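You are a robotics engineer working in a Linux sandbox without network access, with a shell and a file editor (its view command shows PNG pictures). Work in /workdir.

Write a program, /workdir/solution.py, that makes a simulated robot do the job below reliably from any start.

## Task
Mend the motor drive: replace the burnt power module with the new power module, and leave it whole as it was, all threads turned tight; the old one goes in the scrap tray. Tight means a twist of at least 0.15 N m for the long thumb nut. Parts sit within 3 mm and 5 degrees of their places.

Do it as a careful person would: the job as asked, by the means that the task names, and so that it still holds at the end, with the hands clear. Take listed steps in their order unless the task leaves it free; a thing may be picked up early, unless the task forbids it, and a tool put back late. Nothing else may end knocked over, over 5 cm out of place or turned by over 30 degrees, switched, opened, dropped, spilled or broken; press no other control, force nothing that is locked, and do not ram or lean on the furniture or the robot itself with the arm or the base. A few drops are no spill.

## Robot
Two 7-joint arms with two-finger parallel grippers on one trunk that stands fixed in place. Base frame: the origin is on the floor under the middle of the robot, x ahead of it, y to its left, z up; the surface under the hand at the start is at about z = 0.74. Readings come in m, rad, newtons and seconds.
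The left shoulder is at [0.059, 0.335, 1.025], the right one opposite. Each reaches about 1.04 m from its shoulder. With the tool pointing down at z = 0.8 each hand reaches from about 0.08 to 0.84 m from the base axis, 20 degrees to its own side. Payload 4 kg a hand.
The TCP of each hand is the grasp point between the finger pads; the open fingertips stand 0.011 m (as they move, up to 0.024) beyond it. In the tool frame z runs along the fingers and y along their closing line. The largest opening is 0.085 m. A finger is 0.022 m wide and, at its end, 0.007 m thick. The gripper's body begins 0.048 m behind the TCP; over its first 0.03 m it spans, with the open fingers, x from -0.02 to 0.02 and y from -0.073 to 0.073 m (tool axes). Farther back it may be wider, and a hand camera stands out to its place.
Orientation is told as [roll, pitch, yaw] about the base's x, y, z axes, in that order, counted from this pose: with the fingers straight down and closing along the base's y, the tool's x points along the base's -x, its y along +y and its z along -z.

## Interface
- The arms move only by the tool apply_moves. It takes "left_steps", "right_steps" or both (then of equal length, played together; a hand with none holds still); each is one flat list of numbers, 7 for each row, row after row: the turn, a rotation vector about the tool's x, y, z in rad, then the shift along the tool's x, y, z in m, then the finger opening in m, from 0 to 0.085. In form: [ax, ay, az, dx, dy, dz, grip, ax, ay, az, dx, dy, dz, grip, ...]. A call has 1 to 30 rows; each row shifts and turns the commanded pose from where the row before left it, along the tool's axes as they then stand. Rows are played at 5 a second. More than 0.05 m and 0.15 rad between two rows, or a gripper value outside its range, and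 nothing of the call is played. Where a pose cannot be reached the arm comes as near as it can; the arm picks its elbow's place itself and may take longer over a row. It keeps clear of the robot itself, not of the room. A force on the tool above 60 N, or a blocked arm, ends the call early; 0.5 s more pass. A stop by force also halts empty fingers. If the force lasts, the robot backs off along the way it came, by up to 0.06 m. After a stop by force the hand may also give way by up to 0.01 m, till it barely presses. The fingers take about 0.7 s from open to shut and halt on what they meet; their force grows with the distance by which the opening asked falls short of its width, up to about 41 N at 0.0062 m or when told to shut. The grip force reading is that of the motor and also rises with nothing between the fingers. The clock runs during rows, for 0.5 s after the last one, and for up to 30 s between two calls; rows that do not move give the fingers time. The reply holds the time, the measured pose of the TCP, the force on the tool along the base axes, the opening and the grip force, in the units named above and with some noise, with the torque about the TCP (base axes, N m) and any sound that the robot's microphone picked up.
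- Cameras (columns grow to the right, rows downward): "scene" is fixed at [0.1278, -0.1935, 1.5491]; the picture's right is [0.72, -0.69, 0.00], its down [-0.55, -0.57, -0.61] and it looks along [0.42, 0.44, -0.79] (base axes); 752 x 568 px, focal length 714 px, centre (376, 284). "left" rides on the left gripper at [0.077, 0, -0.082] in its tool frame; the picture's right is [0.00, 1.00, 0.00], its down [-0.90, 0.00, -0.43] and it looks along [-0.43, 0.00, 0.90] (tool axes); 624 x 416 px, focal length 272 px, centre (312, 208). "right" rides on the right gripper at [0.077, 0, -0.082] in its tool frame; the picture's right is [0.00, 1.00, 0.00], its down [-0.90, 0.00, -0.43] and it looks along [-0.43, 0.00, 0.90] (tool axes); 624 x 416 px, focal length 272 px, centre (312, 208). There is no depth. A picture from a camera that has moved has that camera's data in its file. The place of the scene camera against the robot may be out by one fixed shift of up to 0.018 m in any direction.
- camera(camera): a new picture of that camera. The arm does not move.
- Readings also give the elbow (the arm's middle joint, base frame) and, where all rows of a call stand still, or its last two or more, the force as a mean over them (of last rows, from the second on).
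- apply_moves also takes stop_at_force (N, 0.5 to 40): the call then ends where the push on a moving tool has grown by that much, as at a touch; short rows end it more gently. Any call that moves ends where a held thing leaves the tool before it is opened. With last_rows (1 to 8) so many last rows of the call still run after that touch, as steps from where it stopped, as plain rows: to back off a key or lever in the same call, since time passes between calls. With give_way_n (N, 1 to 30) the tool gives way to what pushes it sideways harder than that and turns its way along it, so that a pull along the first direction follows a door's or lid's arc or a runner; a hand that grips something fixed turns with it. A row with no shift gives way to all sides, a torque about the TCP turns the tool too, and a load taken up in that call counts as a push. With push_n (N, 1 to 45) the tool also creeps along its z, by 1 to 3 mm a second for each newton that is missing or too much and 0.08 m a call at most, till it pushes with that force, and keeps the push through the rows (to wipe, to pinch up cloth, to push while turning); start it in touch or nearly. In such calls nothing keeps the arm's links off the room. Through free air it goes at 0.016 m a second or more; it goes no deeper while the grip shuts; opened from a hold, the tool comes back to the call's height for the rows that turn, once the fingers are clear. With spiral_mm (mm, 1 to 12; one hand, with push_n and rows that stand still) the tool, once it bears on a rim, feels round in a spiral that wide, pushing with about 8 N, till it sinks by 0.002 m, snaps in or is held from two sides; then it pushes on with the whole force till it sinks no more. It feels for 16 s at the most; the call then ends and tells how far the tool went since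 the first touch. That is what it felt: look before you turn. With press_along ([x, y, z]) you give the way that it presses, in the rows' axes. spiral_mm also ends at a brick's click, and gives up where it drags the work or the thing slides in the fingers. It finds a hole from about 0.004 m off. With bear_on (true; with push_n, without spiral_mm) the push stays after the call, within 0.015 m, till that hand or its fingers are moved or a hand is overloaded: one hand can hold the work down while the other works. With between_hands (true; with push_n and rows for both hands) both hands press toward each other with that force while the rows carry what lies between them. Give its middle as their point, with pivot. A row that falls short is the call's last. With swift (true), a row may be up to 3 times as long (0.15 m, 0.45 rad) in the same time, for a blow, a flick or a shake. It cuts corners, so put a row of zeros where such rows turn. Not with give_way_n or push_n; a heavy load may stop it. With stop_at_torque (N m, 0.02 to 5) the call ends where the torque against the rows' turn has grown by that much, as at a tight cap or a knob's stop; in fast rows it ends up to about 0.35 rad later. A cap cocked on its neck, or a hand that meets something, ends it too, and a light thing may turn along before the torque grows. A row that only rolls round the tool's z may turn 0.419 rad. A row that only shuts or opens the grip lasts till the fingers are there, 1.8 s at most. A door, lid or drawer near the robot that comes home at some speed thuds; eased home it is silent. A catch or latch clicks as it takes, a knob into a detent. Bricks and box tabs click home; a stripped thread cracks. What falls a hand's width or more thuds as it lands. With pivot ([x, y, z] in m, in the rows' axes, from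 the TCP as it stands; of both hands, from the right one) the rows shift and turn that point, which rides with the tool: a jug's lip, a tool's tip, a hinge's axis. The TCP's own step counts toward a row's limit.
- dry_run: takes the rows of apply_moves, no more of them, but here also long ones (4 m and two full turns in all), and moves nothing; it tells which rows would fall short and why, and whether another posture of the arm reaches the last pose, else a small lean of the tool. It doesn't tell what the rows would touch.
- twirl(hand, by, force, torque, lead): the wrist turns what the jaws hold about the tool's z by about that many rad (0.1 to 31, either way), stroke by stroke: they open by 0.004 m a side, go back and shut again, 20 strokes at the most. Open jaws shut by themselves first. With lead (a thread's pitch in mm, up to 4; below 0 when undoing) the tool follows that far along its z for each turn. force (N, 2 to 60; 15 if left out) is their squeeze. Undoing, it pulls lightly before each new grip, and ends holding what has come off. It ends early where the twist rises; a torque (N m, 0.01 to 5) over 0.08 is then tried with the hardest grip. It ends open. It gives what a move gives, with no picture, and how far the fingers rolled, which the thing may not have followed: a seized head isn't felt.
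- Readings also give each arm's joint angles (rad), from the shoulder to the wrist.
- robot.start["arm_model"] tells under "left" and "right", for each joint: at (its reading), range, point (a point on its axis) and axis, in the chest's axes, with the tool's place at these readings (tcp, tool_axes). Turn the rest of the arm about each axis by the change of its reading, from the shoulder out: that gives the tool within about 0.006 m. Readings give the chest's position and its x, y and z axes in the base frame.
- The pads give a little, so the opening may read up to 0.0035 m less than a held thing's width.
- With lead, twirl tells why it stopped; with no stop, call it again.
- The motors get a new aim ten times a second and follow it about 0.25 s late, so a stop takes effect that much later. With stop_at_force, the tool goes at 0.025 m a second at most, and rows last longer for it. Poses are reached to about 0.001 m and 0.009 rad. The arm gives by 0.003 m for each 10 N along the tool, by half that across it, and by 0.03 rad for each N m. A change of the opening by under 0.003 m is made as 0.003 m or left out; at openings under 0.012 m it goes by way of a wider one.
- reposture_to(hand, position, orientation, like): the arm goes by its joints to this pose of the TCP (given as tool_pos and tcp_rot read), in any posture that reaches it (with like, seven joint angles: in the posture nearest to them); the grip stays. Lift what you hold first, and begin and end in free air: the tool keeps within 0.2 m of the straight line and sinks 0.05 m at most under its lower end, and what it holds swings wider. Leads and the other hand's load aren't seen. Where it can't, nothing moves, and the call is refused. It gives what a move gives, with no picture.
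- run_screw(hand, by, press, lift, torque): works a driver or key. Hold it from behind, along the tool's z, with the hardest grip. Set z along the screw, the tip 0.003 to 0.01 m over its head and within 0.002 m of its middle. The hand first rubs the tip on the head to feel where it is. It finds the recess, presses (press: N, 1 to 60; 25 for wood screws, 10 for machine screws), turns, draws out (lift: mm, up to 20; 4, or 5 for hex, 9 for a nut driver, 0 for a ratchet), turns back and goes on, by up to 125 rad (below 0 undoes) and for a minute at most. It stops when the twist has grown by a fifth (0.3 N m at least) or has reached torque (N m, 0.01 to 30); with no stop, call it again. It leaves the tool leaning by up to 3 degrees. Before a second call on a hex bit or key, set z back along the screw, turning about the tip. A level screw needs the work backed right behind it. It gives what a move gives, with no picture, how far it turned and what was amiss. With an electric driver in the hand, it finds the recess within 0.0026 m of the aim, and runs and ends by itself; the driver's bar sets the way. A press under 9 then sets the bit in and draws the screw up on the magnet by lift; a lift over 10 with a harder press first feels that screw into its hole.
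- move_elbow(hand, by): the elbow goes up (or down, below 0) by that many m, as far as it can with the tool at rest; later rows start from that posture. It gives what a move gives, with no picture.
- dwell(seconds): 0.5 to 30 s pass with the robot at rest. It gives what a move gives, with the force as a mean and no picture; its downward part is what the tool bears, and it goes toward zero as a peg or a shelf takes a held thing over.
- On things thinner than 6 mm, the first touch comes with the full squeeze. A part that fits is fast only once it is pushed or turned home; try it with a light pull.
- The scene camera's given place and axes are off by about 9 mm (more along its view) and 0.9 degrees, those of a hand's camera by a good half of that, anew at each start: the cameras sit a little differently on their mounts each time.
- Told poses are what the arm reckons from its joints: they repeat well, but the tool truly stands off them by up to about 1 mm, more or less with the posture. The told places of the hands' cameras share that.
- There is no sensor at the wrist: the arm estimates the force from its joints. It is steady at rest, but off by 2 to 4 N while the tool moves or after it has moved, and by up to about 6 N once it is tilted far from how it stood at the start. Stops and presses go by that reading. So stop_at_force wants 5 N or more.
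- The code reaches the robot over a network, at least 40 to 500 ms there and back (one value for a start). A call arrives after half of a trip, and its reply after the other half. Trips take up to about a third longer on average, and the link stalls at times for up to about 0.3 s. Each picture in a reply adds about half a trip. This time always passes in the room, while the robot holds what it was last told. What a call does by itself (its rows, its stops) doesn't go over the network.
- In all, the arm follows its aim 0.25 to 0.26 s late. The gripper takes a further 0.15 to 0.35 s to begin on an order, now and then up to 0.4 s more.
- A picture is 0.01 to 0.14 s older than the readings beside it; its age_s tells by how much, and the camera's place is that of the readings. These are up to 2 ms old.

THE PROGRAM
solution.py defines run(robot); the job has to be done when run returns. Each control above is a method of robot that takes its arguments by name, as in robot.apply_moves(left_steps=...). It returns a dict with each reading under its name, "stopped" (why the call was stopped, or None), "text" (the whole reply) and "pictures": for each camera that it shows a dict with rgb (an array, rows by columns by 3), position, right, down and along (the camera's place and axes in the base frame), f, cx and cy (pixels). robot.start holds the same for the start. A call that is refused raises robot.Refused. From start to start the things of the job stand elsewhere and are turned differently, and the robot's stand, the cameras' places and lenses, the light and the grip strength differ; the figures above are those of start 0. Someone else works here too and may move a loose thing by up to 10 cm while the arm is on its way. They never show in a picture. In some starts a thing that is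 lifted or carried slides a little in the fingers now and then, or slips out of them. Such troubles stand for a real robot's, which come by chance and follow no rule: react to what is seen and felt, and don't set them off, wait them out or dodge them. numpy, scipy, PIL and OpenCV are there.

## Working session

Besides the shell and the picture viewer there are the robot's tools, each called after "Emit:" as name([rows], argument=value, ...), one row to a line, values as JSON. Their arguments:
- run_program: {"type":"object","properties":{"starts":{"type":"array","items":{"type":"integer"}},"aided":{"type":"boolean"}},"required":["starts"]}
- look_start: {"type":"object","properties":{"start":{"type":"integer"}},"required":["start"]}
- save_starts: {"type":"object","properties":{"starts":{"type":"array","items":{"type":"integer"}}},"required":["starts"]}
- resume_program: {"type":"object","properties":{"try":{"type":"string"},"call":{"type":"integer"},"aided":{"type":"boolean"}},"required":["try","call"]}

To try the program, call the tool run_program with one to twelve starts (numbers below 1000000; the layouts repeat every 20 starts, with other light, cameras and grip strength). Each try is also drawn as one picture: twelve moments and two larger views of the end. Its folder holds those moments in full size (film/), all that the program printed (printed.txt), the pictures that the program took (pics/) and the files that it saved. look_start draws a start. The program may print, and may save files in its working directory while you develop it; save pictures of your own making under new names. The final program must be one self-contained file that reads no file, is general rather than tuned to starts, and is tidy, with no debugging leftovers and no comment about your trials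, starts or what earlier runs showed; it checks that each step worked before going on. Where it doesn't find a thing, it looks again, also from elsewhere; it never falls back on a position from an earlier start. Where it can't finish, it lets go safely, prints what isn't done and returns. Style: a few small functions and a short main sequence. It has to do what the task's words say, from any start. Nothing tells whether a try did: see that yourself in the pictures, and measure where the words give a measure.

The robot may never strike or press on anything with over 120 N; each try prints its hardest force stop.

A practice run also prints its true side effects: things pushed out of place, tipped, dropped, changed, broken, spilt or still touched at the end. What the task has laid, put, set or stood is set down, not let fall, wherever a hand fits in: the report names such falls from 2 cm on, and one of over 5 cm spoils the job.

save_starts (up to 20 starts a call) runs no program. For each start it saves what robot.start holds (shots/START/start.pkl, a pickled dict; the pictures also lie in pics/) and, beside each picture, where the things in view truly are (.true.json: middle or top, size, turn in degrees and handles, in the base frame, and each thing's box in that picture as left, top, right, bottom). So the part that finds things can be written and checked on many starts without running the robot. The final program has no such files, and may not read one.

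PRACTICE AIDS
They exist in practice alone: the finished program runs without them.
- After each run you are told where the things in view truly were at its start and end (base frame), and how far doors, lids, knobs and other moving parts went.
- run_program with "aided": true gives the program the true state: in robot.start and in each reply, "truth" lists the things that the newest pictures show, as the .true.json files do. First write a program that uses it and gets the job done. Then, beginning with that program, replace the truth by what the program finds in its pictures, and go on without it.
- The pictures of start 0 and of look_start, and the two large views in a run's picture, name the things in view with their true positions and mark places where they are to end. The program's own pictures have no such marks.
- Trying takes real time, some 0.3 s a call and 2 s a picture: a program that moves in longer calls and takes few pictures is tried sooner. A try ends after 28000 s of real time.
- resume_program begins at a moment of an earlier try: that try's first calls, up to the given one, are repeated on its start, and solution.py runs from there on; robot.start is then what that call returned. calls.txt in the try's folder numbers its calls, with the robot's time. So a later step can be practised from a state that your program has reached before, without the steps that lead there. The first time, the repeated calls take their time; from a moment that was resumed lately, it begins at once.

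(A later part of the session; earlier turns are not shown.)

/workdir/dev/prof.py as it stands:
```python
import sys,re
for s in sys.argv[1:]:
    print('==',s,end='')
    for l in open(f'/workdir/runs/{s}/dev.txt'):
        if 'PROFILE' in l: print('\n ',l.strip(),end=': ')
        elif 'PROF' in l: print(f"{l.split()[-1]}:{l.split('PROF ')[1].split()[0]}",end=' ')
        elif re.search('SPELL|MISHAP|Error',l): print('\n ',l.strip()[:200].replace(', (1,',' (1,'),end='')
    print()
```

Emit:
run_program(starts=[85,89,91,77,72,78,76], aided=true)

```text
start 85: the program ran to its end; ended at 1619 s after 791 calls; force stops 0; side effects: none; picture: runs/020_start85/film.png
truly, at the start (base frame, m): motor drive base middle [0.61, -0.017, 0.764], turned -113.0 degrees; new power module middle [0.481, -0.153, 0.749], turned -103.0 degrees; module cooler middle [0.61, -0.017, 0.788], turned -113.0 degrees; long thumb nut middle [0.627, 0.023, 0.796], turned -113.0 degrees; long thumb nut middle [0.593, -0.058, 0.796], turned -113.0 degrees; burnt power module middle [0.61, -0.017, 0.764], turned -113.0 degrees; scrap top [0.557, 0.231, 0.744], turned -89.0 degrees; scrap tray middle [0.557, 0.231, 0.754], turned -89.0 degrees; radio module middle [0.531, 0.425, 0.749], turned -90.0 degrees; clip-in fan middle [0.601, 0.415, 0.749], turned -90.0 degrees; four-pole plug middle [0.526, 0.485, 0.751], turned -90.0 degrees; three-pole plug middle [0.591, 0.485, 0.751], turned -90.0 degrees; yellow patch lead middle [0.463, -0.362, 0.743]; stub antenna middle [0.646, 0.507, 0.772], turned 90.0 degrees; yellow patch plug middle [0.572, -0.338, 0.746], turned -90.0 degrees; motor drive leaflet middle [0.886, 0.089, 0.873], turned -78.0 degrees
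truly, at the end (base frame, m): motor drive base middle [0.608, -0.017, 0.764], turned -116.0 degrees; module cooler middle [0.607, -0.017, 0.788], turned -115.0 degrees; long thumb nut middle [0.627, 0.023, 0.796], turned -96.0 degrees; long thumb nut middle [0.589, -0.056, 0.797], turned -46.0 degrees; burnt power module middle [0.558, 0.23, 0.753], turned -179.0 degrees; scrap top [0.557, 0.231, 0.744], turned -89.0 degrees; red patch lead middle [0.463, -0.466, 0.743]; four-pole plug middle [0.526, 0.485, 0.751], turned -90.0 degrees; radio module middle [0.531, 0.425, 0.749], turned -90.0 degrees; yellow patch lead middle [0.463, -0.362, 0.743]; red patch plug middle [0.572, -0.49, 0.746], turned -90.0 degrees; red patch plug middle [0.572, -0.442, 0.746], turned -90.0 degrees; green patch plug middle [0.573, -0.544, 0.746], turned -90.0 degrees; three-pole plug middle [0.591, 0.485, 0.751], turned -90.0 degrees; yellow patch plug middle [0.572, -0.386, 0.746], turned -90.0 degrees; clip-in fan middle [0.601, 0.415, 0.749], turned -90.0 degrees
[791] Not done: put back the cooler and tighten its nuts.

start 89: the program ran to its end; ended at 1294 s after 253 calls; force stops 0; side effects: none; picture: runs/020_start89/film.png
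truly, at the start (base frame, m): motor drive base middle [0.612, 0.071, 0.764], turned -122.0 degrees; new power module middle [0.486, -0.085, 0.749], turned -84.0 degrees; module cooler middle [0.612, 0.071, 0.788], turned -122.0 degrees; long thumb nut middle [0.635, 0.108, 0.796], turned -122.0 degrees; long thumb nut middle [0.588, 0.034, 0.796], turned -122.0 degrees; burnt power module middle [0.612, 0.071, 0.764], turned -122.0 degrees; scrap top [0.424, 0.088, 0.744], turned -101.0 degrees; yellow patch plug middle [0.572, -0.238, 0.746], turned -90.0 degrees; yellow patch lead middle [0.463, -0.262, 0.743]; yellow patch plug middle [0.572, -0.286, 0.746], turned -90.0 degrees; scrap tray middle [0.424, 0.088, 0.754], turned -101.0 degrees; red patch plug middle [0.572, -0.342, 0.746], turned -90.0 degrees; red patch lead middle [0.463, -0.366, 0.743]; red patch plug middle [0.572, -0.39, 0.746], turned -90.0 degrees; green patch plug middle [0.573, -0.444, 0.746], turned -90.0 degrees; radio module middle [0.531, 0.525, 0.749], turned -90.0 degrees
truly, at the end (base frame, m): motor drive base middle [0.609, 0.071, 0.764], turned -127.0 degrees; new power module middle [0.486, -0.085, 0.749], turned -84.0 degrees; module cooler middle [0.529, 0.25, 0.754], turned 80.0 degrees; long thumb nut middle [0.636, 0.106, 0.796], turned 31.0 degrees; long thumb nut middle [0.583, 0.036, 0.796], turned 158.0 degrees; burnt power module middle [0.609, 0.071, 0.764], turned -127.0 degrees; scrap top [0.424, 0.088, 0.744], turned -101.0 degrees; radio module middle [0.531, 0.525, 0.749], turned -90.0 degrees; red patch lead middle [0.463, -0.366, 0.743]; green patch plug middle [0.573, -0.444, 0.746], turned -90.0 degrees; red patch plug middle [0.572, -0.39, 0.746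], turned -90.0 degrees; clip-in fan middle [0.601, 0.515, 0.749], turned -90.0 degrees; red patch plug middle [0.572, -0.342, 0.746], turned -90.0 degrees; yellow patch lead middle [0.463, -0.262, 0.743]; yellow patch plug middle [0.572, -0.286, 0.746], turned -90.0 degrees; yellow patch plug middle [0.572, -0.238, 0.746], turned -90.0 degrees
[253] Not done: scrap the burnt module.
[253] Not done: put in the new module.
[253] Not done: put back the cooler and tighten its nuts.

start 91: the program ran to its end; ended at 1780 s after 813 calls; force stops 0; side effects: none; picture: runs/020_start91/film.png
truly, at the start (base frame, m): motor drive base middle [0.399, 0.015, 0.764], turned -95.0 degrees; new power module middle [0.502, -0.195, 0.749], turned -80.0 degrees; module cooler middle [0.399, 0.015, 0.788], turned -95.0 degrees; long thumb nut middle [0.403, 0.059, 0.796], turned -95.0 degrees; long thumb nut middle [0.396, -0.029, 0.796], turned -95.0 degrees; burnt power module middle [0.399, 0.015, 0.764], turned -95.0 degrees; scrap top [0.438, 0.229, 0.744], turned -119.0 degrees; scrap tray middle [0.438, 0.229, 0.754], turned -119.0 degrees; yellow patch plug middle [0.522, -0.338, 0.746], turned -90.0 degrees; yellow patch plug middle [0.522, -0.386, 0.746], turned -90.0 degrees; yellow patch lead middle [0.413, -0.362, 0.743]; radio module middle [0.481, 0.425, 0.749], turned -90.0 degrees; clip-in fan middle [0.551, 0.415, 0.749], turned -90.0 degrees; red patch plug middle [0.522, -0.442, 0.746], turned -90.0 degrees; four-pole plug middle [0.476, 0.485, 0.751], turned -90.0 degrees; three-pole plug middle [0.541, 0.485, 0.751], turned -90.0 degrees
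truly, at the end (base frame, m): motor drive base middle [0.41, 0.014, 0.764], turned -107.0 degrees; new power module middle [0.41, 0.014, 0.764], turned -107.0 degrees; module cooler middle [0.41, 0.014, 0.788], turned -107.0 degrees; long thumb nut middle [0.422, 0.057, 0.797], turned 5.0 degrees; long thumb nut middle [0.397, -0.028, 0.796], turned -135.0 degrees; burnt power module middle [0.438, 0.229, 0.753], turned -29.0 degrees; scrap top [0.438, 0.229, 0.744], turned -119.0 degrees; four-pole plug middle [0.476, 0.485, 0.751], turned -90.0 degrees; red patch lead middle [0.413, -0.466, 0.743]; radio module middle [0.481, 0.425, 0.749], turned -90.0 degrees; red patch plug middle [0.522, -0.49, 0.746], turned -90.0 degrees; red patch plug middle [0.522, -0.442, 0.746], turned -90.0 degrees; three-pole plug middle [0.541, 0.485, 0.751], turned -90.0 degrees; green patch plug middle [0.523, -0.544, 0.746], turned -90.0 degrees; yellow patch lead middle [0.413, -0.362, 0.743]; yellow patch plug middle [0.522, -0.386, 0.746], turned -90.0 degrees
[813] Not done: put back the cooler and tighten its nuts.

start 77: the program ran to its end; ended at 1659 s after 717 calls; force stops 0; side effects: none; picture: runs/020_start77/film.png
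truly, at the start (base frame, m): motor drive base middle [0.458, 0.035, 0.764], turned -115.0 degrees; new power module middle [0.518, -0.112, 0.749], turned -57.0 degrees; module cooler middle [0.458, 0.035, 0.788], turned -115.0 degrees; long thumb nut middle [0.477, 0.075, 0.796], turned -115.0 degrees; long thumb nut middle [0.44, -0.005, 0.796], turned -115.0 degrees; burnt power module middle [0.458, 0.035, 0.764], turned -115.0 degrees; scrap top [0.559, 0.248, 0.744], turned -66.0 degrees; scrap tray middle [0.559, 0.248, 0.754], turned -66.0 degrees; radio module middle [0.581, 0.425, 0.749], turned -90.0 degrees; clip-in fan middle [0.651, 0.415, 0.749], turned -90.0 degrees; four-pole plug middle [0.576, 0.485, 0.751], turned -90.0 degrees; yellow patch lead middle [0.513, -0.362, 0.743]; three-pole plug middle [0.641, 0.485, 0.751], turned -90.0 degrees; yellow patch plug middle [0.622, -0.338, 0.746], turned -90.0 degrees; stub antenna middle [0.696, 0.507, 0.772], turned 90.0 degrees
truly, at the end (base frame, m): motor drive base middle [0.46, 0.034, 0.764], turned -118.0 degrees; new power module middle [0.46, 0.034, 0.764], turned -118.0 degrees; module cooler middle [0.459, 0.034, 0.788], turned -117.0 degrees; long thumb nut middle [0.48, 0.073, 0.797], turned 9.0 degrees; long thumb nut middle [0.439, -0.005, 0.796], turned -51.0 degrees; burnt power module middle [0.557, 0.248, 0.753], turned 24.0 degrees; red patch lead middle [0.513, -0.466, 0.743]; yellow patch lead middle [0.513, -0.362, 0.743]; radio module middle [0.581, 0.425, 0.749], turned -90.0 degrees; red patch plug middle [0.622, -0.49, 0.746], turned -90.0 degrees; red patch plug middle [0.622, -0.442, 0.746], turned -90.0 degrees; green patch plug middle [0.623, -0.544, 0.746],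 turned -90.0 degrees; yellow patch plug middle [0.622, -0.386, 0.746], turned -90.0 degrees; clip-in fan middle [0.651, 0.415, 0.749], turned -90.0 degrees; yellow patch plug middle [0.622, -0.338, 0.746], turned -90.0 degrees; scrap tray middle [0.559, 0.248, 0.754], turned -66.0 degrees
[717] Not done: put back the cooler and tighten its nuts.

start 72: the program ran to its end; ended at 1347 s after 503 calls; force stops 0; side effects: none; picture: runs/020_start72/film.png
truly, at the start (base frame, m): motor drive base middle [0.501, 0.121, 0.764], turned -103.0 degrees; new power module middle [0.56, -0.036, 0.749], turned -76.0 degrees; module cooler middle [0.501, 0.121, 0.788], turned -103.0 degrees; long thumb nut middle [0.511, 0.164, 0.796], turned -103.0 degrees; long thumb nut middle [0.491, 0.079, 0.796], turned -103.0 degrees; scrap top [0.699, 0.251, 0.744], turned -69.0 degrees; scrap tray middle [0.699, 0.251, 0.754], turned -69.0 degrees; radio module middle [0.631, 0.475, 0.749], turned -90.0 degrees; four-pole plug middle [0.626, 0.535, 0.751], turned -90.0 degrees; clip-in fan middle [0.701, 0.465, 0.749], turned -90.0 degrees
truly, at the end (base frame, m): motor drive base middle [0.5, 0.122, 0.764], turned -104.0 degrees; new power module middle [0.56, -0.036, 0.749], turned -76.0 degrees; module cooler middle [0.5, 0.121, 0.788], turned -104.0 degrees; long thumb nut middle [0.511, 0.164, 0.797], turned 113.0 degrees; long thumb nut middle [0.489, 0.079, 0.797], turned 53.0 degrees; scrap top [0.699, 0.251, 0.744], turned -69.0 degrees; red patch lead middle [0.563, -0.416, 0.743]; four-pole plug middle [0.626, 0.535, 0.751], turned -90.0 degrees; radio module middle [0.631, 0.475, 0.749], turned -90.0 degrees; yellow patch lead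 middle [0.563, -0.312, 0.743]; three-pole plug middle [0.691, 0.535, 0.751], turned -90.0 degrees; clip-in fan middle [0.701, 0.465, 0.749], turned -90.0 degrees; node chassis middle [0.65, 0.66, 0.761], turned -90.0 degrees; yellow patch plug middle [0.672, -0.288, 0.746], turned -90.0 degrees; stub antenna middle [0.746, 0.557, 0.772], turned 90.0 degrees; brass thumb nut middle [0.745, 0.595, 0.755], turned 90.0 degrees
[503] Not done: scrap the burnt module.
[503] Not done: put in the new module.
[503] Not done: put back the cooler and tighten its nuts.

start 78: the program ran to its end; ended at 765 s after 162 calls; force stops 0; side effects: dr nut0 is still touched; picture: runs/020_start78/film.png
truly, at the start (base frame, m): motor drive base middle [0.586, -0.013, 0.764], turned -154.0 degrees; new power module middle [0.399, -0.155, 0.749], turned -100.0 degrees; module cooler middle [0.586, -0.012, 0.788], turned -154.0 degrees; long thumb nut middle [0.626, 0.007, 0.796], turned -154.0 degrees; long thumb nut middle [0.547, -0.032, 0.796], turned -154.0 degrees; burnt power module middle [0.586, -0.013, 0.764], turned -154.0 degrees; scrap top [0.576, 0.16, 0.744], turned -96.0 degrees; yellow patch plug middle [0.573, -0.338, 0.746], turned -90.0 degrees; scrap tray middle [0.576, 0.16, 0.754], turned -96.0 degrees; yellow patch lead middle [0.464, -0.362, 0.743]; yellow patch plug middle [0.573, -0.386, 0.746], turned -90.0 degrees; radio module middle [0.53, 0.425, 0.749], turned -90.0 degrees; clip-in fan middle [0.6, 0.415, 0.749], turned -90.0 degrees; red patch plug middle [0.573, -0.442, 0.746], turned -90.0 degrees; red patch lead middle [0.464, -0.466, 0.743]; four-pole plug middle [0.525, 0.485, 0.751], turned -90.0 degrees
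truly, at the end (base frame, m): motor drive base middle [0.586, -0.013, 0.764], turned -154.0 degrees; new power module middle [0.399, -0.155, 0.749], turned -100.0 degrees; module cooler middle [0.586, -0.013, 0.788], turned -154.0 degrees; long thumb nut middle [0.417, -0.021, 0.757], turned 108.0 degrees; long thumb nut middle [0.44, 0.06, 0.757], turned 54.0 degrees; burnt power module middle [0.586, -0.013, 0.764], turned -154.0 degrees; scrap top [0.576, 0.16, 0.744], turned -96.0 degrees; scrap tray middle [0.576, 0.16, 0.754], turned -96.0 degrees; four-pole plug middle [0.525, 0.485, 0.751], turned -90.0 degrees; radio module middle [0.53, 0.425, 0.749], turned -90.0 degrees; three-pole plug middle [0.59, 0.485, 0.751], turned -90.0 degrees; clip-in fan middle [0.6, 0.415, 0.749], turned -90.0 degrees; node chassis middle [0.55, 0.61, 0.761], turned -90.0 degrees; stub antenna middle [0.645, 0.507, 0.772], turned 90.0 degrees; brass thumb nut middle [0.645, 0.545, 0.755], turned 90.0 degrees; yellow patch lead middle [0.464, -0.362, 0.743]
to(w, b, 2050); prof((b, 7), (b, -2))
                  ~~~~~~^^^^^^^^^
  File "solution.py", line 1285, in put_on
    again(w, w.install, nut, w.scene.drive, raised(STUDS[k], THREAD_LENGTH), 4)
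    ~~~~~^^^^^^^^^^^^^^^^^^^^^^^^^^^^^^^^^^^^^^^^^^^^^^^^^^^^^^^^^^^^^^^^^^^^^^
  File "solution.py", line 1274, in again
    except Mishap as m: say('MISHAP', m); w.recover()
                                          ~~~~~~~~~^^
  File "solution.py", line 1194, in <lambda>
    setattr(cls, name, lambda self, *a, **k: f(old, self, *a, **k))
                                             ~^^^^^^^^^^^^^^^^^^^^
  File "solution.py", line 1230, in _
    say('STEP', _name, [x.name for x in a if hasattr(x, 'name')]); r = old(self, *a, **k)
                                                                       ~~~^^^^^^^^^^^^^^^
  File "solution.py", line 1063, in recover
    self.set_aside(arm.load)
    ~~~~~~~~~~~~~~^^^^^^^^^^
  File "solution.py", line 1194, in <lambda>
    setattr(cls, name, lambda self, *a, **k: f(old, self, *a, **k))
                                             ~^^^^^^^^^^^^^^^^^^^^
  File "solution.py", line 1230, in _
    say('STEP', _name, [x.name for x in a if hasattr(x, 'name')]); r = old(self, *a, **k)
                                                                       ~~~^^^^^^^^^^^^^^^
  File "solution.py", line 975, in set_aside
    self.place(part, None, goal)
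    ~~~~~~~~~~^^^^^^^^^^^^^^^^^^
  File "solution.py", line 918, in place
    if not any(self.lower(part, target, seat) for _ in range(3)):
           ~~~^^^^^^^^^^^^^^^^^^^^^^^^^^^^^^^^^^^^^^^^^^^^^^^^^^
  File "solution.py", line 918, in <genexpr>
    if not any(self.lower(part, target, seat) for _ in range(3)):
               ~~~~~~~~~~^^^^^^^^^^^^^^^^^^^^
  File "solution.py", line 905, in lower
    self.line_up(part, target, seat, height)
    ~~~~~~~~~~~~^^^^^^^^^^^^^^^^^^^^^^^^^^^^
  File "solution.py", line 900, in line_up
    self.arm.move(wanted @ inv(part.local))
    ~~~~~~~~~~~~~^^^^^^^^^^^^^^^^^^^^^^^^^^
  File "solution.py", line 696, in move
    if self.play([inv(a) @ b for a, b in zip(path, path[1:])] + [np.eye(4)]):
       ~~~~~~~~~^^^^^^^^^^^^^^^^^^^^^^^^^^^^^^^^^^^^^^^^^^^^^^^^^^^^^^^^^^^^
  File "solution.py", line 682, in play
    reply = self.note(self.robot.apply_moves(**{f"{self.side}_steps": flat}, **options))
  File "solution.py", line 638, in note
    raise part.lose("slipped out of the fingers")
<run_path>.Mishap: the thumb nut slipped out of the fingers

start 76: the program ran to its end; ended at 1407 s after 641 calls; force stops 0; side effects: none; picture: runs/020_start76/film.png
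truly, at the start (base frame, m): motor drive base middle [0.46, -0.097, 0.764], turned -59.0 degrees; new power module middle [0.547, -0.293, 0.749], turned -85.0 degrees; module cooler middle [0.46, -0.097, 0.788], turned -59.0 degrees; long thumb nut middle [0.438, -0.059, 0.796], turned -59.0 degrees; long thumb nut middle [0.483, -0.135, 0.796], turned -59.0 degrees; burnt power module middle [0.46, -0.097, 0.764], turned -59.0 degrees; scrap top [0.483, 0.1, 0.744], turned -95.0 degrees; scrap tray middle [0.483, 0.1, 0.754], turned -95.0 degrees; yellow patch lead middle [0.464, -0.462, 0.743]; yellow patch plug middle [0.573, -0.438, 0.746], turned -90.0 degrees; yellow patch plug middle [0.573, -0.486, 0.746], turned -90.0 degrees; radio module middle [0.53, 0.325, 0.749], turned -90.0 degrees; red patch lead middle [0.464, -0.566, 0.743]; red patch plug middle [0.573, -0.542, 0.746], turned -90.0 degrees; clip-in fan middle [0.6, 0.315, 0.749], turned -90.0 degrees; motor drive leaflet middle [0.78, -0.079, 0.873], turned -88.0 degrees
truly, at the end (base frame, m): motor drive base middle [0.46, -0.098, 0.764], turned -60.0 degrees; new power module middle [0.46, -0.098, 0.764], turned -61.0 degrees; module cooler middle [0.46, -0.098, 0.788], turned -61.0 degrees; long thumb nut middle [0.438, -0.06, 0.797], turned -171.0 degrees; long thumb nut middle [0.482, -0.136, 0.796], turned 98.0 degrees; burnt power module middle [0.482, 0.1, 0.753], turned 175.0 degrees; scrap top [0.483, 0.1, 0.744], turned -95.0 degrees; yellow patch lead middle [0.464, -0.462, 0.743]; red patch lead middle [0.464, -0.566, 0.743]; four-pole plug middle [0.525, 0.385, 0.751], turned -90.0 degrees; yellow patch plug middle [0.573, -0.486, 0.746], turned -90.0 degrees; yellow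 patch plug middle [0.573, -0.438, 0.746], turned -90.0 degrees; red patch plug middle [0.573, -0.542, 0.746], turned -90.0 degrees; radio module middle [0.53, 0.325, 0.749], turned -90.0 degrees; stub antenna middle [0.645, 0.407, 0.772], turned 90.0 degrees; brass thumb nut middle [0.645, 0.445, 0.755], turned 90.0 degrees
[641] Not done: put back the cooler and tighten its nuts.
```

```bash
cd /workdir && python dev/prof.py 020_start85 020_start89 020_start91 020_start77 020_start72 020_start78 020_start76 | sed -e 's/nuts \[.*cooler/cooler/'
```

```text
== 020_start85
  [274  898.7] SPELL 1 16  TOTAL 911 cooler [(0.788, 0)] drv -114.0
  [278  969.9] SPELL 1 14.6  TOTAL 1750 cooler [(0.788, 0)] drv -114.0
  [290 1047.8] SPELL 0 16  TOTAL 810 cooler [(0.788, 0)] drv -114.0
  [294 1120.0] SPELL 0 16  TOTAL 1710 cooler [(0.788, 0)] drv -114.0
  [298 1184.0] SPELL 0 15.5 the twist at the wri TOTAL 2282 cooler [(0.788, 1)] drv -114.0
  [298 1184.0] PROFILE 0 1: 2290:0.02 2295:0.12 2296:0.09 2297:0.03 2296:-0.08 
  [356 1274.8] SPELL 1 14.8 the twist at the wri TOTAL 2044 cooler [(0.788, 0)] drv -114.0
  [356 1274.8] PROFILE 1 2: 2053:0.14 2056:0.12 2056:0.00 2056:-0.12 2064:0.12 2073:0.12 2082:0.08 2090:0.03 2099:0.08 2108:0.12 
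  [439 1340.2] PROFILE 1 -2: 2102:-0.07 2093:-0.05 2084:-0.07 2075:-0.13 2066:-0.16 2057:-0.07 2048:-0.15 2039:-0.14 2030:-0.13 2021:-0.08 
  [522 1403.0] PROFILE 1 3: 2028:0.08 2037:0.08 2046:0.02 2054:0.09 2063:0.08 2072:0.20 2081:0.23 2090:0.28 2099:0.31 2108:0.26 2117:0.30 2126:0.22 2134:0.27 2143:0.25 2152:0.30 
  [644 1497.7] PROFILE 0 -2: 2295:-0.44 
  [669 1521.8] PROFILE 0 3: 2296:0.39 2295:0.36 2295:0.28 2295:0.15 2295:0.02 2296:0.41 2297:0.30 2297:0.23 2297:0.08 2296:-0.10 2296:0.36 2297:0.29 2297:0.21 2296:0.12 2296:-0.10 
== 020_start89
  [123  716.7] MISHAP the cooler slipped out of the fingers
  [185  840.1] MISHAP the thumb nut slipped out of the fingers
  [224  972.2] SPELL 1 16  TOTAL 911 cooler [(0.754, 0)] drv -122.0
  [228 1035.1] SPELL 1 16  TOTAL 1701 cooler [(0.754, 0)] drv -123.0
  [232 1090.1] SPELL 1 15.7 the twist at the wri TOTAL 2161 cooler [(0.754, 0)] drv -126.0
  [243 1170.1] SPELL 0 16  TOTAL 917 cooler [(0.754, 0)] drv -125.0
  [247 1232.6] SPELL 0 16  TOTAL 1697 cooler [(0.754, 0)] drv -125.0
  [251 1287.9] SPELL 0 15.8 the twist at the wri TOTAL 2159 cooler [(0.754, 0)] drv -127.0
== 020_start91
  [268  967.7] SPELL 0 16  TOTAL 884 cooler [(0.788, 0)] drv -95.0
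  [272 1041.5] SPELL 0 16  TOTAL 1791 cooler [(0.788, 0)] drv -95.0
  [276 1074.3] SPELL 0 4.9  TOTAL 2070 cooler [(0.788, 0)] drv -95.0
  [287 1151.2] SPELL 1 16  TOTAL 889 cooler [(0.788, 0)] drv -95.0
  [291 1224.6] SPELL 1 16  TOTAL 1789 cooler [(0.788, 0)] drv -95.0
  [295 1257.7] SPELL 1 4.9  TOTAL 2070 cooler [(0.788, 0)] drv -95.0
  [295 1257.7] PROFILE 1 1: 2080:-0.03 2089:0.08 2100:0.05 2110:-0.10 2119:-0.01 
  [341 1307.0] PROFILE 0 1: 2079:0.01 2088:-0.03 2097:0.09 2106:0.03 2115:0.03 
  [387 1353.9] PROFILE 1 1: 2134:0.20 2142:-0.01 2151:-0.04 2160:-0.03 2169:0.15 
  [433 1400.8] PROFILE 0 1: 2124:-0.08 2133:0.12 2142:0.03 2151:-0.09 2160:0.00 
  [479 1446.7] PROFILE 1 2: 2178:-0.07 2187:-0.10 2196:0.08 2205:0.19 2213:0.29 2221:0.19 2227:0.34 2232:0.37 2235:0.28 2236:0.34 
  [562 1528.4] PROFILE 0 2: 2169:0.03 2178:0.12 2187:0.15 2196:0.17 2204:0.23 2211:0.36 2213:0.38 2214:0.20 2214:0.06 2214:0.11 
  [645 1610.5] PROFILE 1 -2: 2236:-0.16 2236:-0.14 2235:-0.28 2230:-0.34 2221:-0.59 2212:-0.22 2203:-0.16 2194:-0.05 2184:-0.16 2175:-0.16 
  [728 1692.4] PROFILE 0 -2: 2207:-0.30 2198:-0.01 2189:-0.11 2180:-0.05 2171:0.01 2163:-0.05 2153:-0.03 2145:0.11 2136:0.05 2126:-0.08 
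== 020_start77
  [267  955.0] SPELL 0 16  TOTAL 840 cooler [(0.788, 0)] drv -115.0
  [271 1029.0] SPELL 0 15.9  TOTAL 1741 cooler [(0.788, 0)] drv -115.0
  [282 1105.2] SPELL 1 16  TOTAL 849 cooler [(0.788, 0)] drv -115.0
  [286 1179.6] SPELL 1 16  TOTAL 1749 cooler [(0.788, 0)] drv -115.0
  [290 1212.8] SPELL 1 5.3  TOTAL 2050 cooler [(0.788, 0)] drv -115.0
  [290 1212.8] PROFILE 1 7: 2059:-0.03 2068:-0.01 2077:0.04 2086:0.02 2095:0.03 2104:0.06 2113:0.03 2122:0.04 2131:-0.01 2140:-0.01 2149:0.08 2158:0.01 2167:-0.03 2176:-0.02 2185:0.04 2194:0.02 2203:0.07 2212:0.07 2221:0.07 2230:0.00 2239:-0.02 2248:-0.04 2257:0.01 2266:0.04 2275:0.10 2284:0.18 2292:0.20 2293:0.13 2294:-0.04 2294:-0.03 2302:0.20 2310:0.27 2318:0.40 2324:0.35 2327:0.36 
  [558 1491.4] PROFILE 1 -4: 2327:-0.03 2324:-0.26 2316:-0.33 2307:-0.30 2298:-0.21 2288:-0.23 2279:-0.23 2270:-0.19 2261:-0.16 2252:-0.19 2242:-0.10 2233:-0.04 2224:-0.05 2215:0.03 2206:0.04 2197:0.00 2188:0.02 2179:-0.04 2170:-0.05 2161:-0.05 
== 020_start72
  [221  847.8] SPELL 0 16  TOTAL 840 cooler [(0.788, 0)] drv -104.0
  [225  921.0] SPELL 0 15.9  TOTAL 1740 cooler [(0.788, 0)] drv -104.0
  [236  995.5] SPELL 1 16  TOTAL 850 cooler [(0.788, 0)] drv -104.0
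  [240 1069.9] SPELL 1 16  TOTAL 1750 cooler [(0.788, 0)] drv -104.0
  [244 1102.2] SPELL 1 5.2  TOTAL 2050 cooler [(0.788, 0)] drv -104.0
  [244 1102.2] PROFILE 1 7: 2059:0.11 2068:-0.07 2077:-0.02 2086:0.02 2095:0.02 2104:0.00 2113:-0.05 2122:0.02 2131:0.07 2140:0.10 2149:0.07 2158:0.09 2161:0.18 2161:0.10 2161:-0.15 2161:0.38 2161:0.26 2161:0.16 2161:0.14 2161:0.11 2161:0.44 
  [418 1264.4] PROFILE 1 -2: 2153:-0.34 2143:-0.16 2134:-0.11 2125:-0.05 2116:0.07 2107:-0.13 2098:-0.10 2089:-0.03 2080:-0.07 2071:0.04 
== 020_start78
  [125  687.3] MISHAP the thumb nut is not where it was
  [150  737.4] MISHAP the motor drive is not where it was
  except Mishap as m: say('MISHAP', m); w.recover()
== 020_start76
  [240  833.1] SPELL 1 16  TOTAL 840 cooler [(0.788, 0)] drv -60.0
  [244  906.9] SPELL 1 16  TOTAL 1741 cooler [(0.788, 0)] drv -60.0
  [248  939.3] SPELL 1 5.4  TOTAL 2050 cooler [(0.788, 0)] drv -60.0
  [248  939.3] PROFILE 1 7: 2054:0.09 2063:0.00 2072:0.05 2082:0.06 2091:0.04 2100:0.05 2109:-0.02 2117:-0.09 2127:0.03 2136:0.02 2145:0.01 2154:-0.02 2163:0.04 2172:0.02 2180:0.03 2189:-0.02 2198:-0.06 2208:0.05 2216:0.06 2226:0.04 2234:0.02 2243:0.00 2252:0.03 2262:-0.07 2270:0.07 2280:0.04 2289:-0.08 2297:-0.10 2307:-0.06 2315:-0.05 2324:-0.06 2333:-0.13 2342:0.01 2351:0.09 2360:0.09 
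  [548 1227.2] SPELL 0 16  TOTAL 918 cooler [(0.788, 2)] drv -60.0
  [552 1290.7] SPELL 0 16  TOTAL 1600 cooler [(0.788, 1)] drv -60.0
  [556 1336.3] SPELL 0 16 the twist at the wri TOTAL 1890 cooler [(0.788, 1)] drv -60.0
  [556 1336.3] PROFILE 0 2: 1898:0.16 1907:0.12 1916:0.15 1925:0.20 1934:0.20 1943:0.10 1951:0.12 1960:0.21 1969:0.23 1978:0.24 
```

```bash
cd /workdir && ls && wc -l src/*.py && cat build.sh && cat src/d_arm.py
```

```text
__pycache__
build.sh
dev
pics
runs
shots
solution.py
src
start0
tmp
  185 src/a_shapes.py
  169 src/b_vision.py
  266 src/c_scene.py
  132 src/d_arm.py
  400 src/e_job.py
   68 src/w_thread.py
   24 src/x_chaos.py
   67 src/y_tests.py
   90 src/z_dev.py
 1401 total
#!/bin/bash
# build.sh [dev files...] : concatenates the sources into solution.py
cd /workdir; cat src/a_shapes.py src/b_vision.py src/c_scene.py src/d_arm.py src/e_job.py "$@" > solution.py; python -m py_compile solution.py; wc -l solution.py
# ---------------------------------------------------------------- the arms

class Arm:
    def __init__(self, robot, side):
        self.robot, self.side, self.sign = robot, side, 1 if side == "left" else -1
        self.shoulder = np.array([0.06, 0.335 * self.sign])
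        self.opening, self.load, self.mount = 0.085, None, np.eye(4)
        self.note(robot.start)
        self.lens = inv(self.pose) @ camera_pose(robot.start["pictures"][side])

    def note(self, reply):
        """Takes in the readings, and notices if what the hand held is gone."""
        turn = Rotation.from_euler("xyz", reply[f"{self.side}_tcp_rot"]).as_rotvec()
        self.pose = pose(reply[f"{self.side}_tool_pos"], turn)
        self.width, self.wrist = reply[f"{self.side}_width"], reply[f"{self.side}_joint angles"][6]
        if self.load and (self.width < 0.008 or "left the tool" in (reply["stopped"] or "")):
            part, self.load = self.load, None
            raise part.lose("slipped out of the fingers")
        return reply

    def view(self):
        picture = self.robot.camera(camera=self.side)["pictures"][self.side]
        self.pose = camera_pose(picture) @ inv(self.lens)
        return View(picture, (hand_shape(self.width), self.pose), self.mount)

    def span(self, point):
        return norm(point[..., :2] - self.shoulder, axis=-1)

    def stretch(self, point):
        """0 if the point lies in the middle of the arm's reach, 1 if at its inner or outer end."""
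        return abs(2 * self.span(point) - NEAREST - FARTHEST) / (FARTHEST - NEAREST)

    def bearing(self, point):
        return np.arctan2(*(point[:2] - self.shoulder)[::-1])

    def wrist_at(self, T):
        """The last joint's angle at this pose; 0, mid range, with the camera on the far side."""
        return wrap(np.pi - self.sign * (heading(T) - self.bearing(T[:3, 3])))

    def strain(self, T):
        """How hard this pose is to reach; above 1, too hard."""
        return max(abs(self.wrist_at(T)) / 2.6, self.stretch(mapped(T, (0, 0, 0.31))))

    def path(self, goal, step):
        """Poses on the straight way to the goal, turning the way round that the wrist allows."""
        swing = wrap(heading(goal) - heading(self.pose))
        if abs(swing) > 0.1:
            wanted = (self.sign * (self.wrist - self.wrist_at(goal))
                      + self.bearing(goal[:3, 3]) - self.bearing(self.pose[:3, 3]))
            swing = wanted + wrap(swing - wanted)
        shift, attitude = goal[:3, 3] - self.pose[:3, 3], pose(turn=turn_of(self.pose))
        lean = turn_of(inv(level(shift, swing) @ attitude) @ goal)
        count = int(max(norm(shift) / step, (abs(swing) + norm(lean)) / 0.14)) + 1
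        return [level(self.pose[:3, 3] + shift * t, swing * t) @ attitude @ pose(turn=lean * t)
                for t in np.linspace(0, 1, count + 1)]

    def play(self, steps, **options):
        """Plays these motions of the hand's frame, and tells whether something stopped them."""
        rows = [[*turn_of(step) * (-1, 1, -1), *step[:3, 3] * (-1, 1, -1), self.opening] for step in steps]
        for first in range(0, len(rows), 30):
            flat = np.ravel(rows[first:first + 30]).tolist()
            reply = self.note(self.robot.apply_moves(**{f"{self.side}_steps": flat}, **options))
            if "out of reach" in reply["text"]:
                raise Mishap(f"the {self.side} arm fell short")
            if reply["stopped"]:
                return True
        return False

    def touches(self, goal, step=0.002, force=5):
        """Moves gently towards the goal, and tells whether it met something."""
        path = self.path(goal, step)
        return self.play([inv(a) @ b for a, b in zip(path, path[1:])], stop_at_force=force)

    def move(self, goal):
        path = self.path(goal, 0.02 if self.load else 0.04)
        if self.play([inv(a) @ b for a, b in zip(path, path[1:])] + [np.eye(4)]):
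            raise Mishap(f"the {self.side} arm was stopped")

    def rise(self, height):
        if self.pose[2, 3] < height - 2 * MM:
            self.move(raised(self.pose, height - self.pose[2, 3]))

    def travel(self, goal, height=TRAVEL_HEIGHT):
        """Goes to a pose over the goal, with the hand upright and this high at least on the way."""
        self.rise(height)
        goal = raised(goal, max(0, height - goal[2, 3]))
        if tilt(self.pose) > UPRIGHT:
            self.move(upright(self.pose))
        if tilt(goal) > UPRIGHT:
            self.move(upright(goal))
        self.move(goal)

    def jaws(self, opening):
        self.opening = min(opening, 0.085)
        self.play([np.eye(4)])

    def release(self):
        self.load = None
        if self.opening == 0:
            self.jaws(self.width + CLEARANCE)

    def twirl(self, by, force, torque):
        """Turns a nut; gives the angle that the fingers rolled, and why they stopped."""
        lead = THREAD_PITCH_MM * np.sign(by)
        reply = self.note(self.robot.twirl(hand=self.side, by=by, force=force, torque=torque, lead=lead))
        self.opening = 0 if reply[f"{self.side}_gripper_force"] > 5 else self.width
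        rolled = re.search(r"rolled: (-?[\d.]+)", reply["text"])
        return float(rolled[1]) if rolled else 0.0, reply["stopped"] or ""

    def roll(self, **options):
        """Turns the hand a little clockwise, and gives the twist against that."""
        row = [0, 0, 0.07, 0, 0, 0, self.opening]
        reply = self.note(self.robot.apply_moves(**{f"{self.side}_steps": row}, **options))
        return reply[f"{self.side}_torque"][2]

    def feels_tight(self):
        """Tries the nut between the open fingers, with a light push that keeps the drive from turning."""
        opening, idle = self.opening, np.mean([self.roll() for _ in range(4)])
        self.jaws(0)
        tight = any(self.roll(push_n=8) - idle > TIGHT_TWIST for _ in range(12))
        self.jaws(opening)
        return tight

    def park(self):
        """Takes the hand clear of the work, with the arm in its plain posture."""
        self.rise(TRAVEL_HEIGHT + 0.05)
        place = np.array([0.42, 0.48 * self.sign, 1.0])
        yaw = self.bearing(place) + np.pi
        self.note(self.robot.reposture_to(hand=self.side, position=place.tolist(), orientation=[0, 0, wrap(yaw)],
                                          like=[-0.38, 0.3, 0, 1.6, 0, 1.25, 0]))
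```

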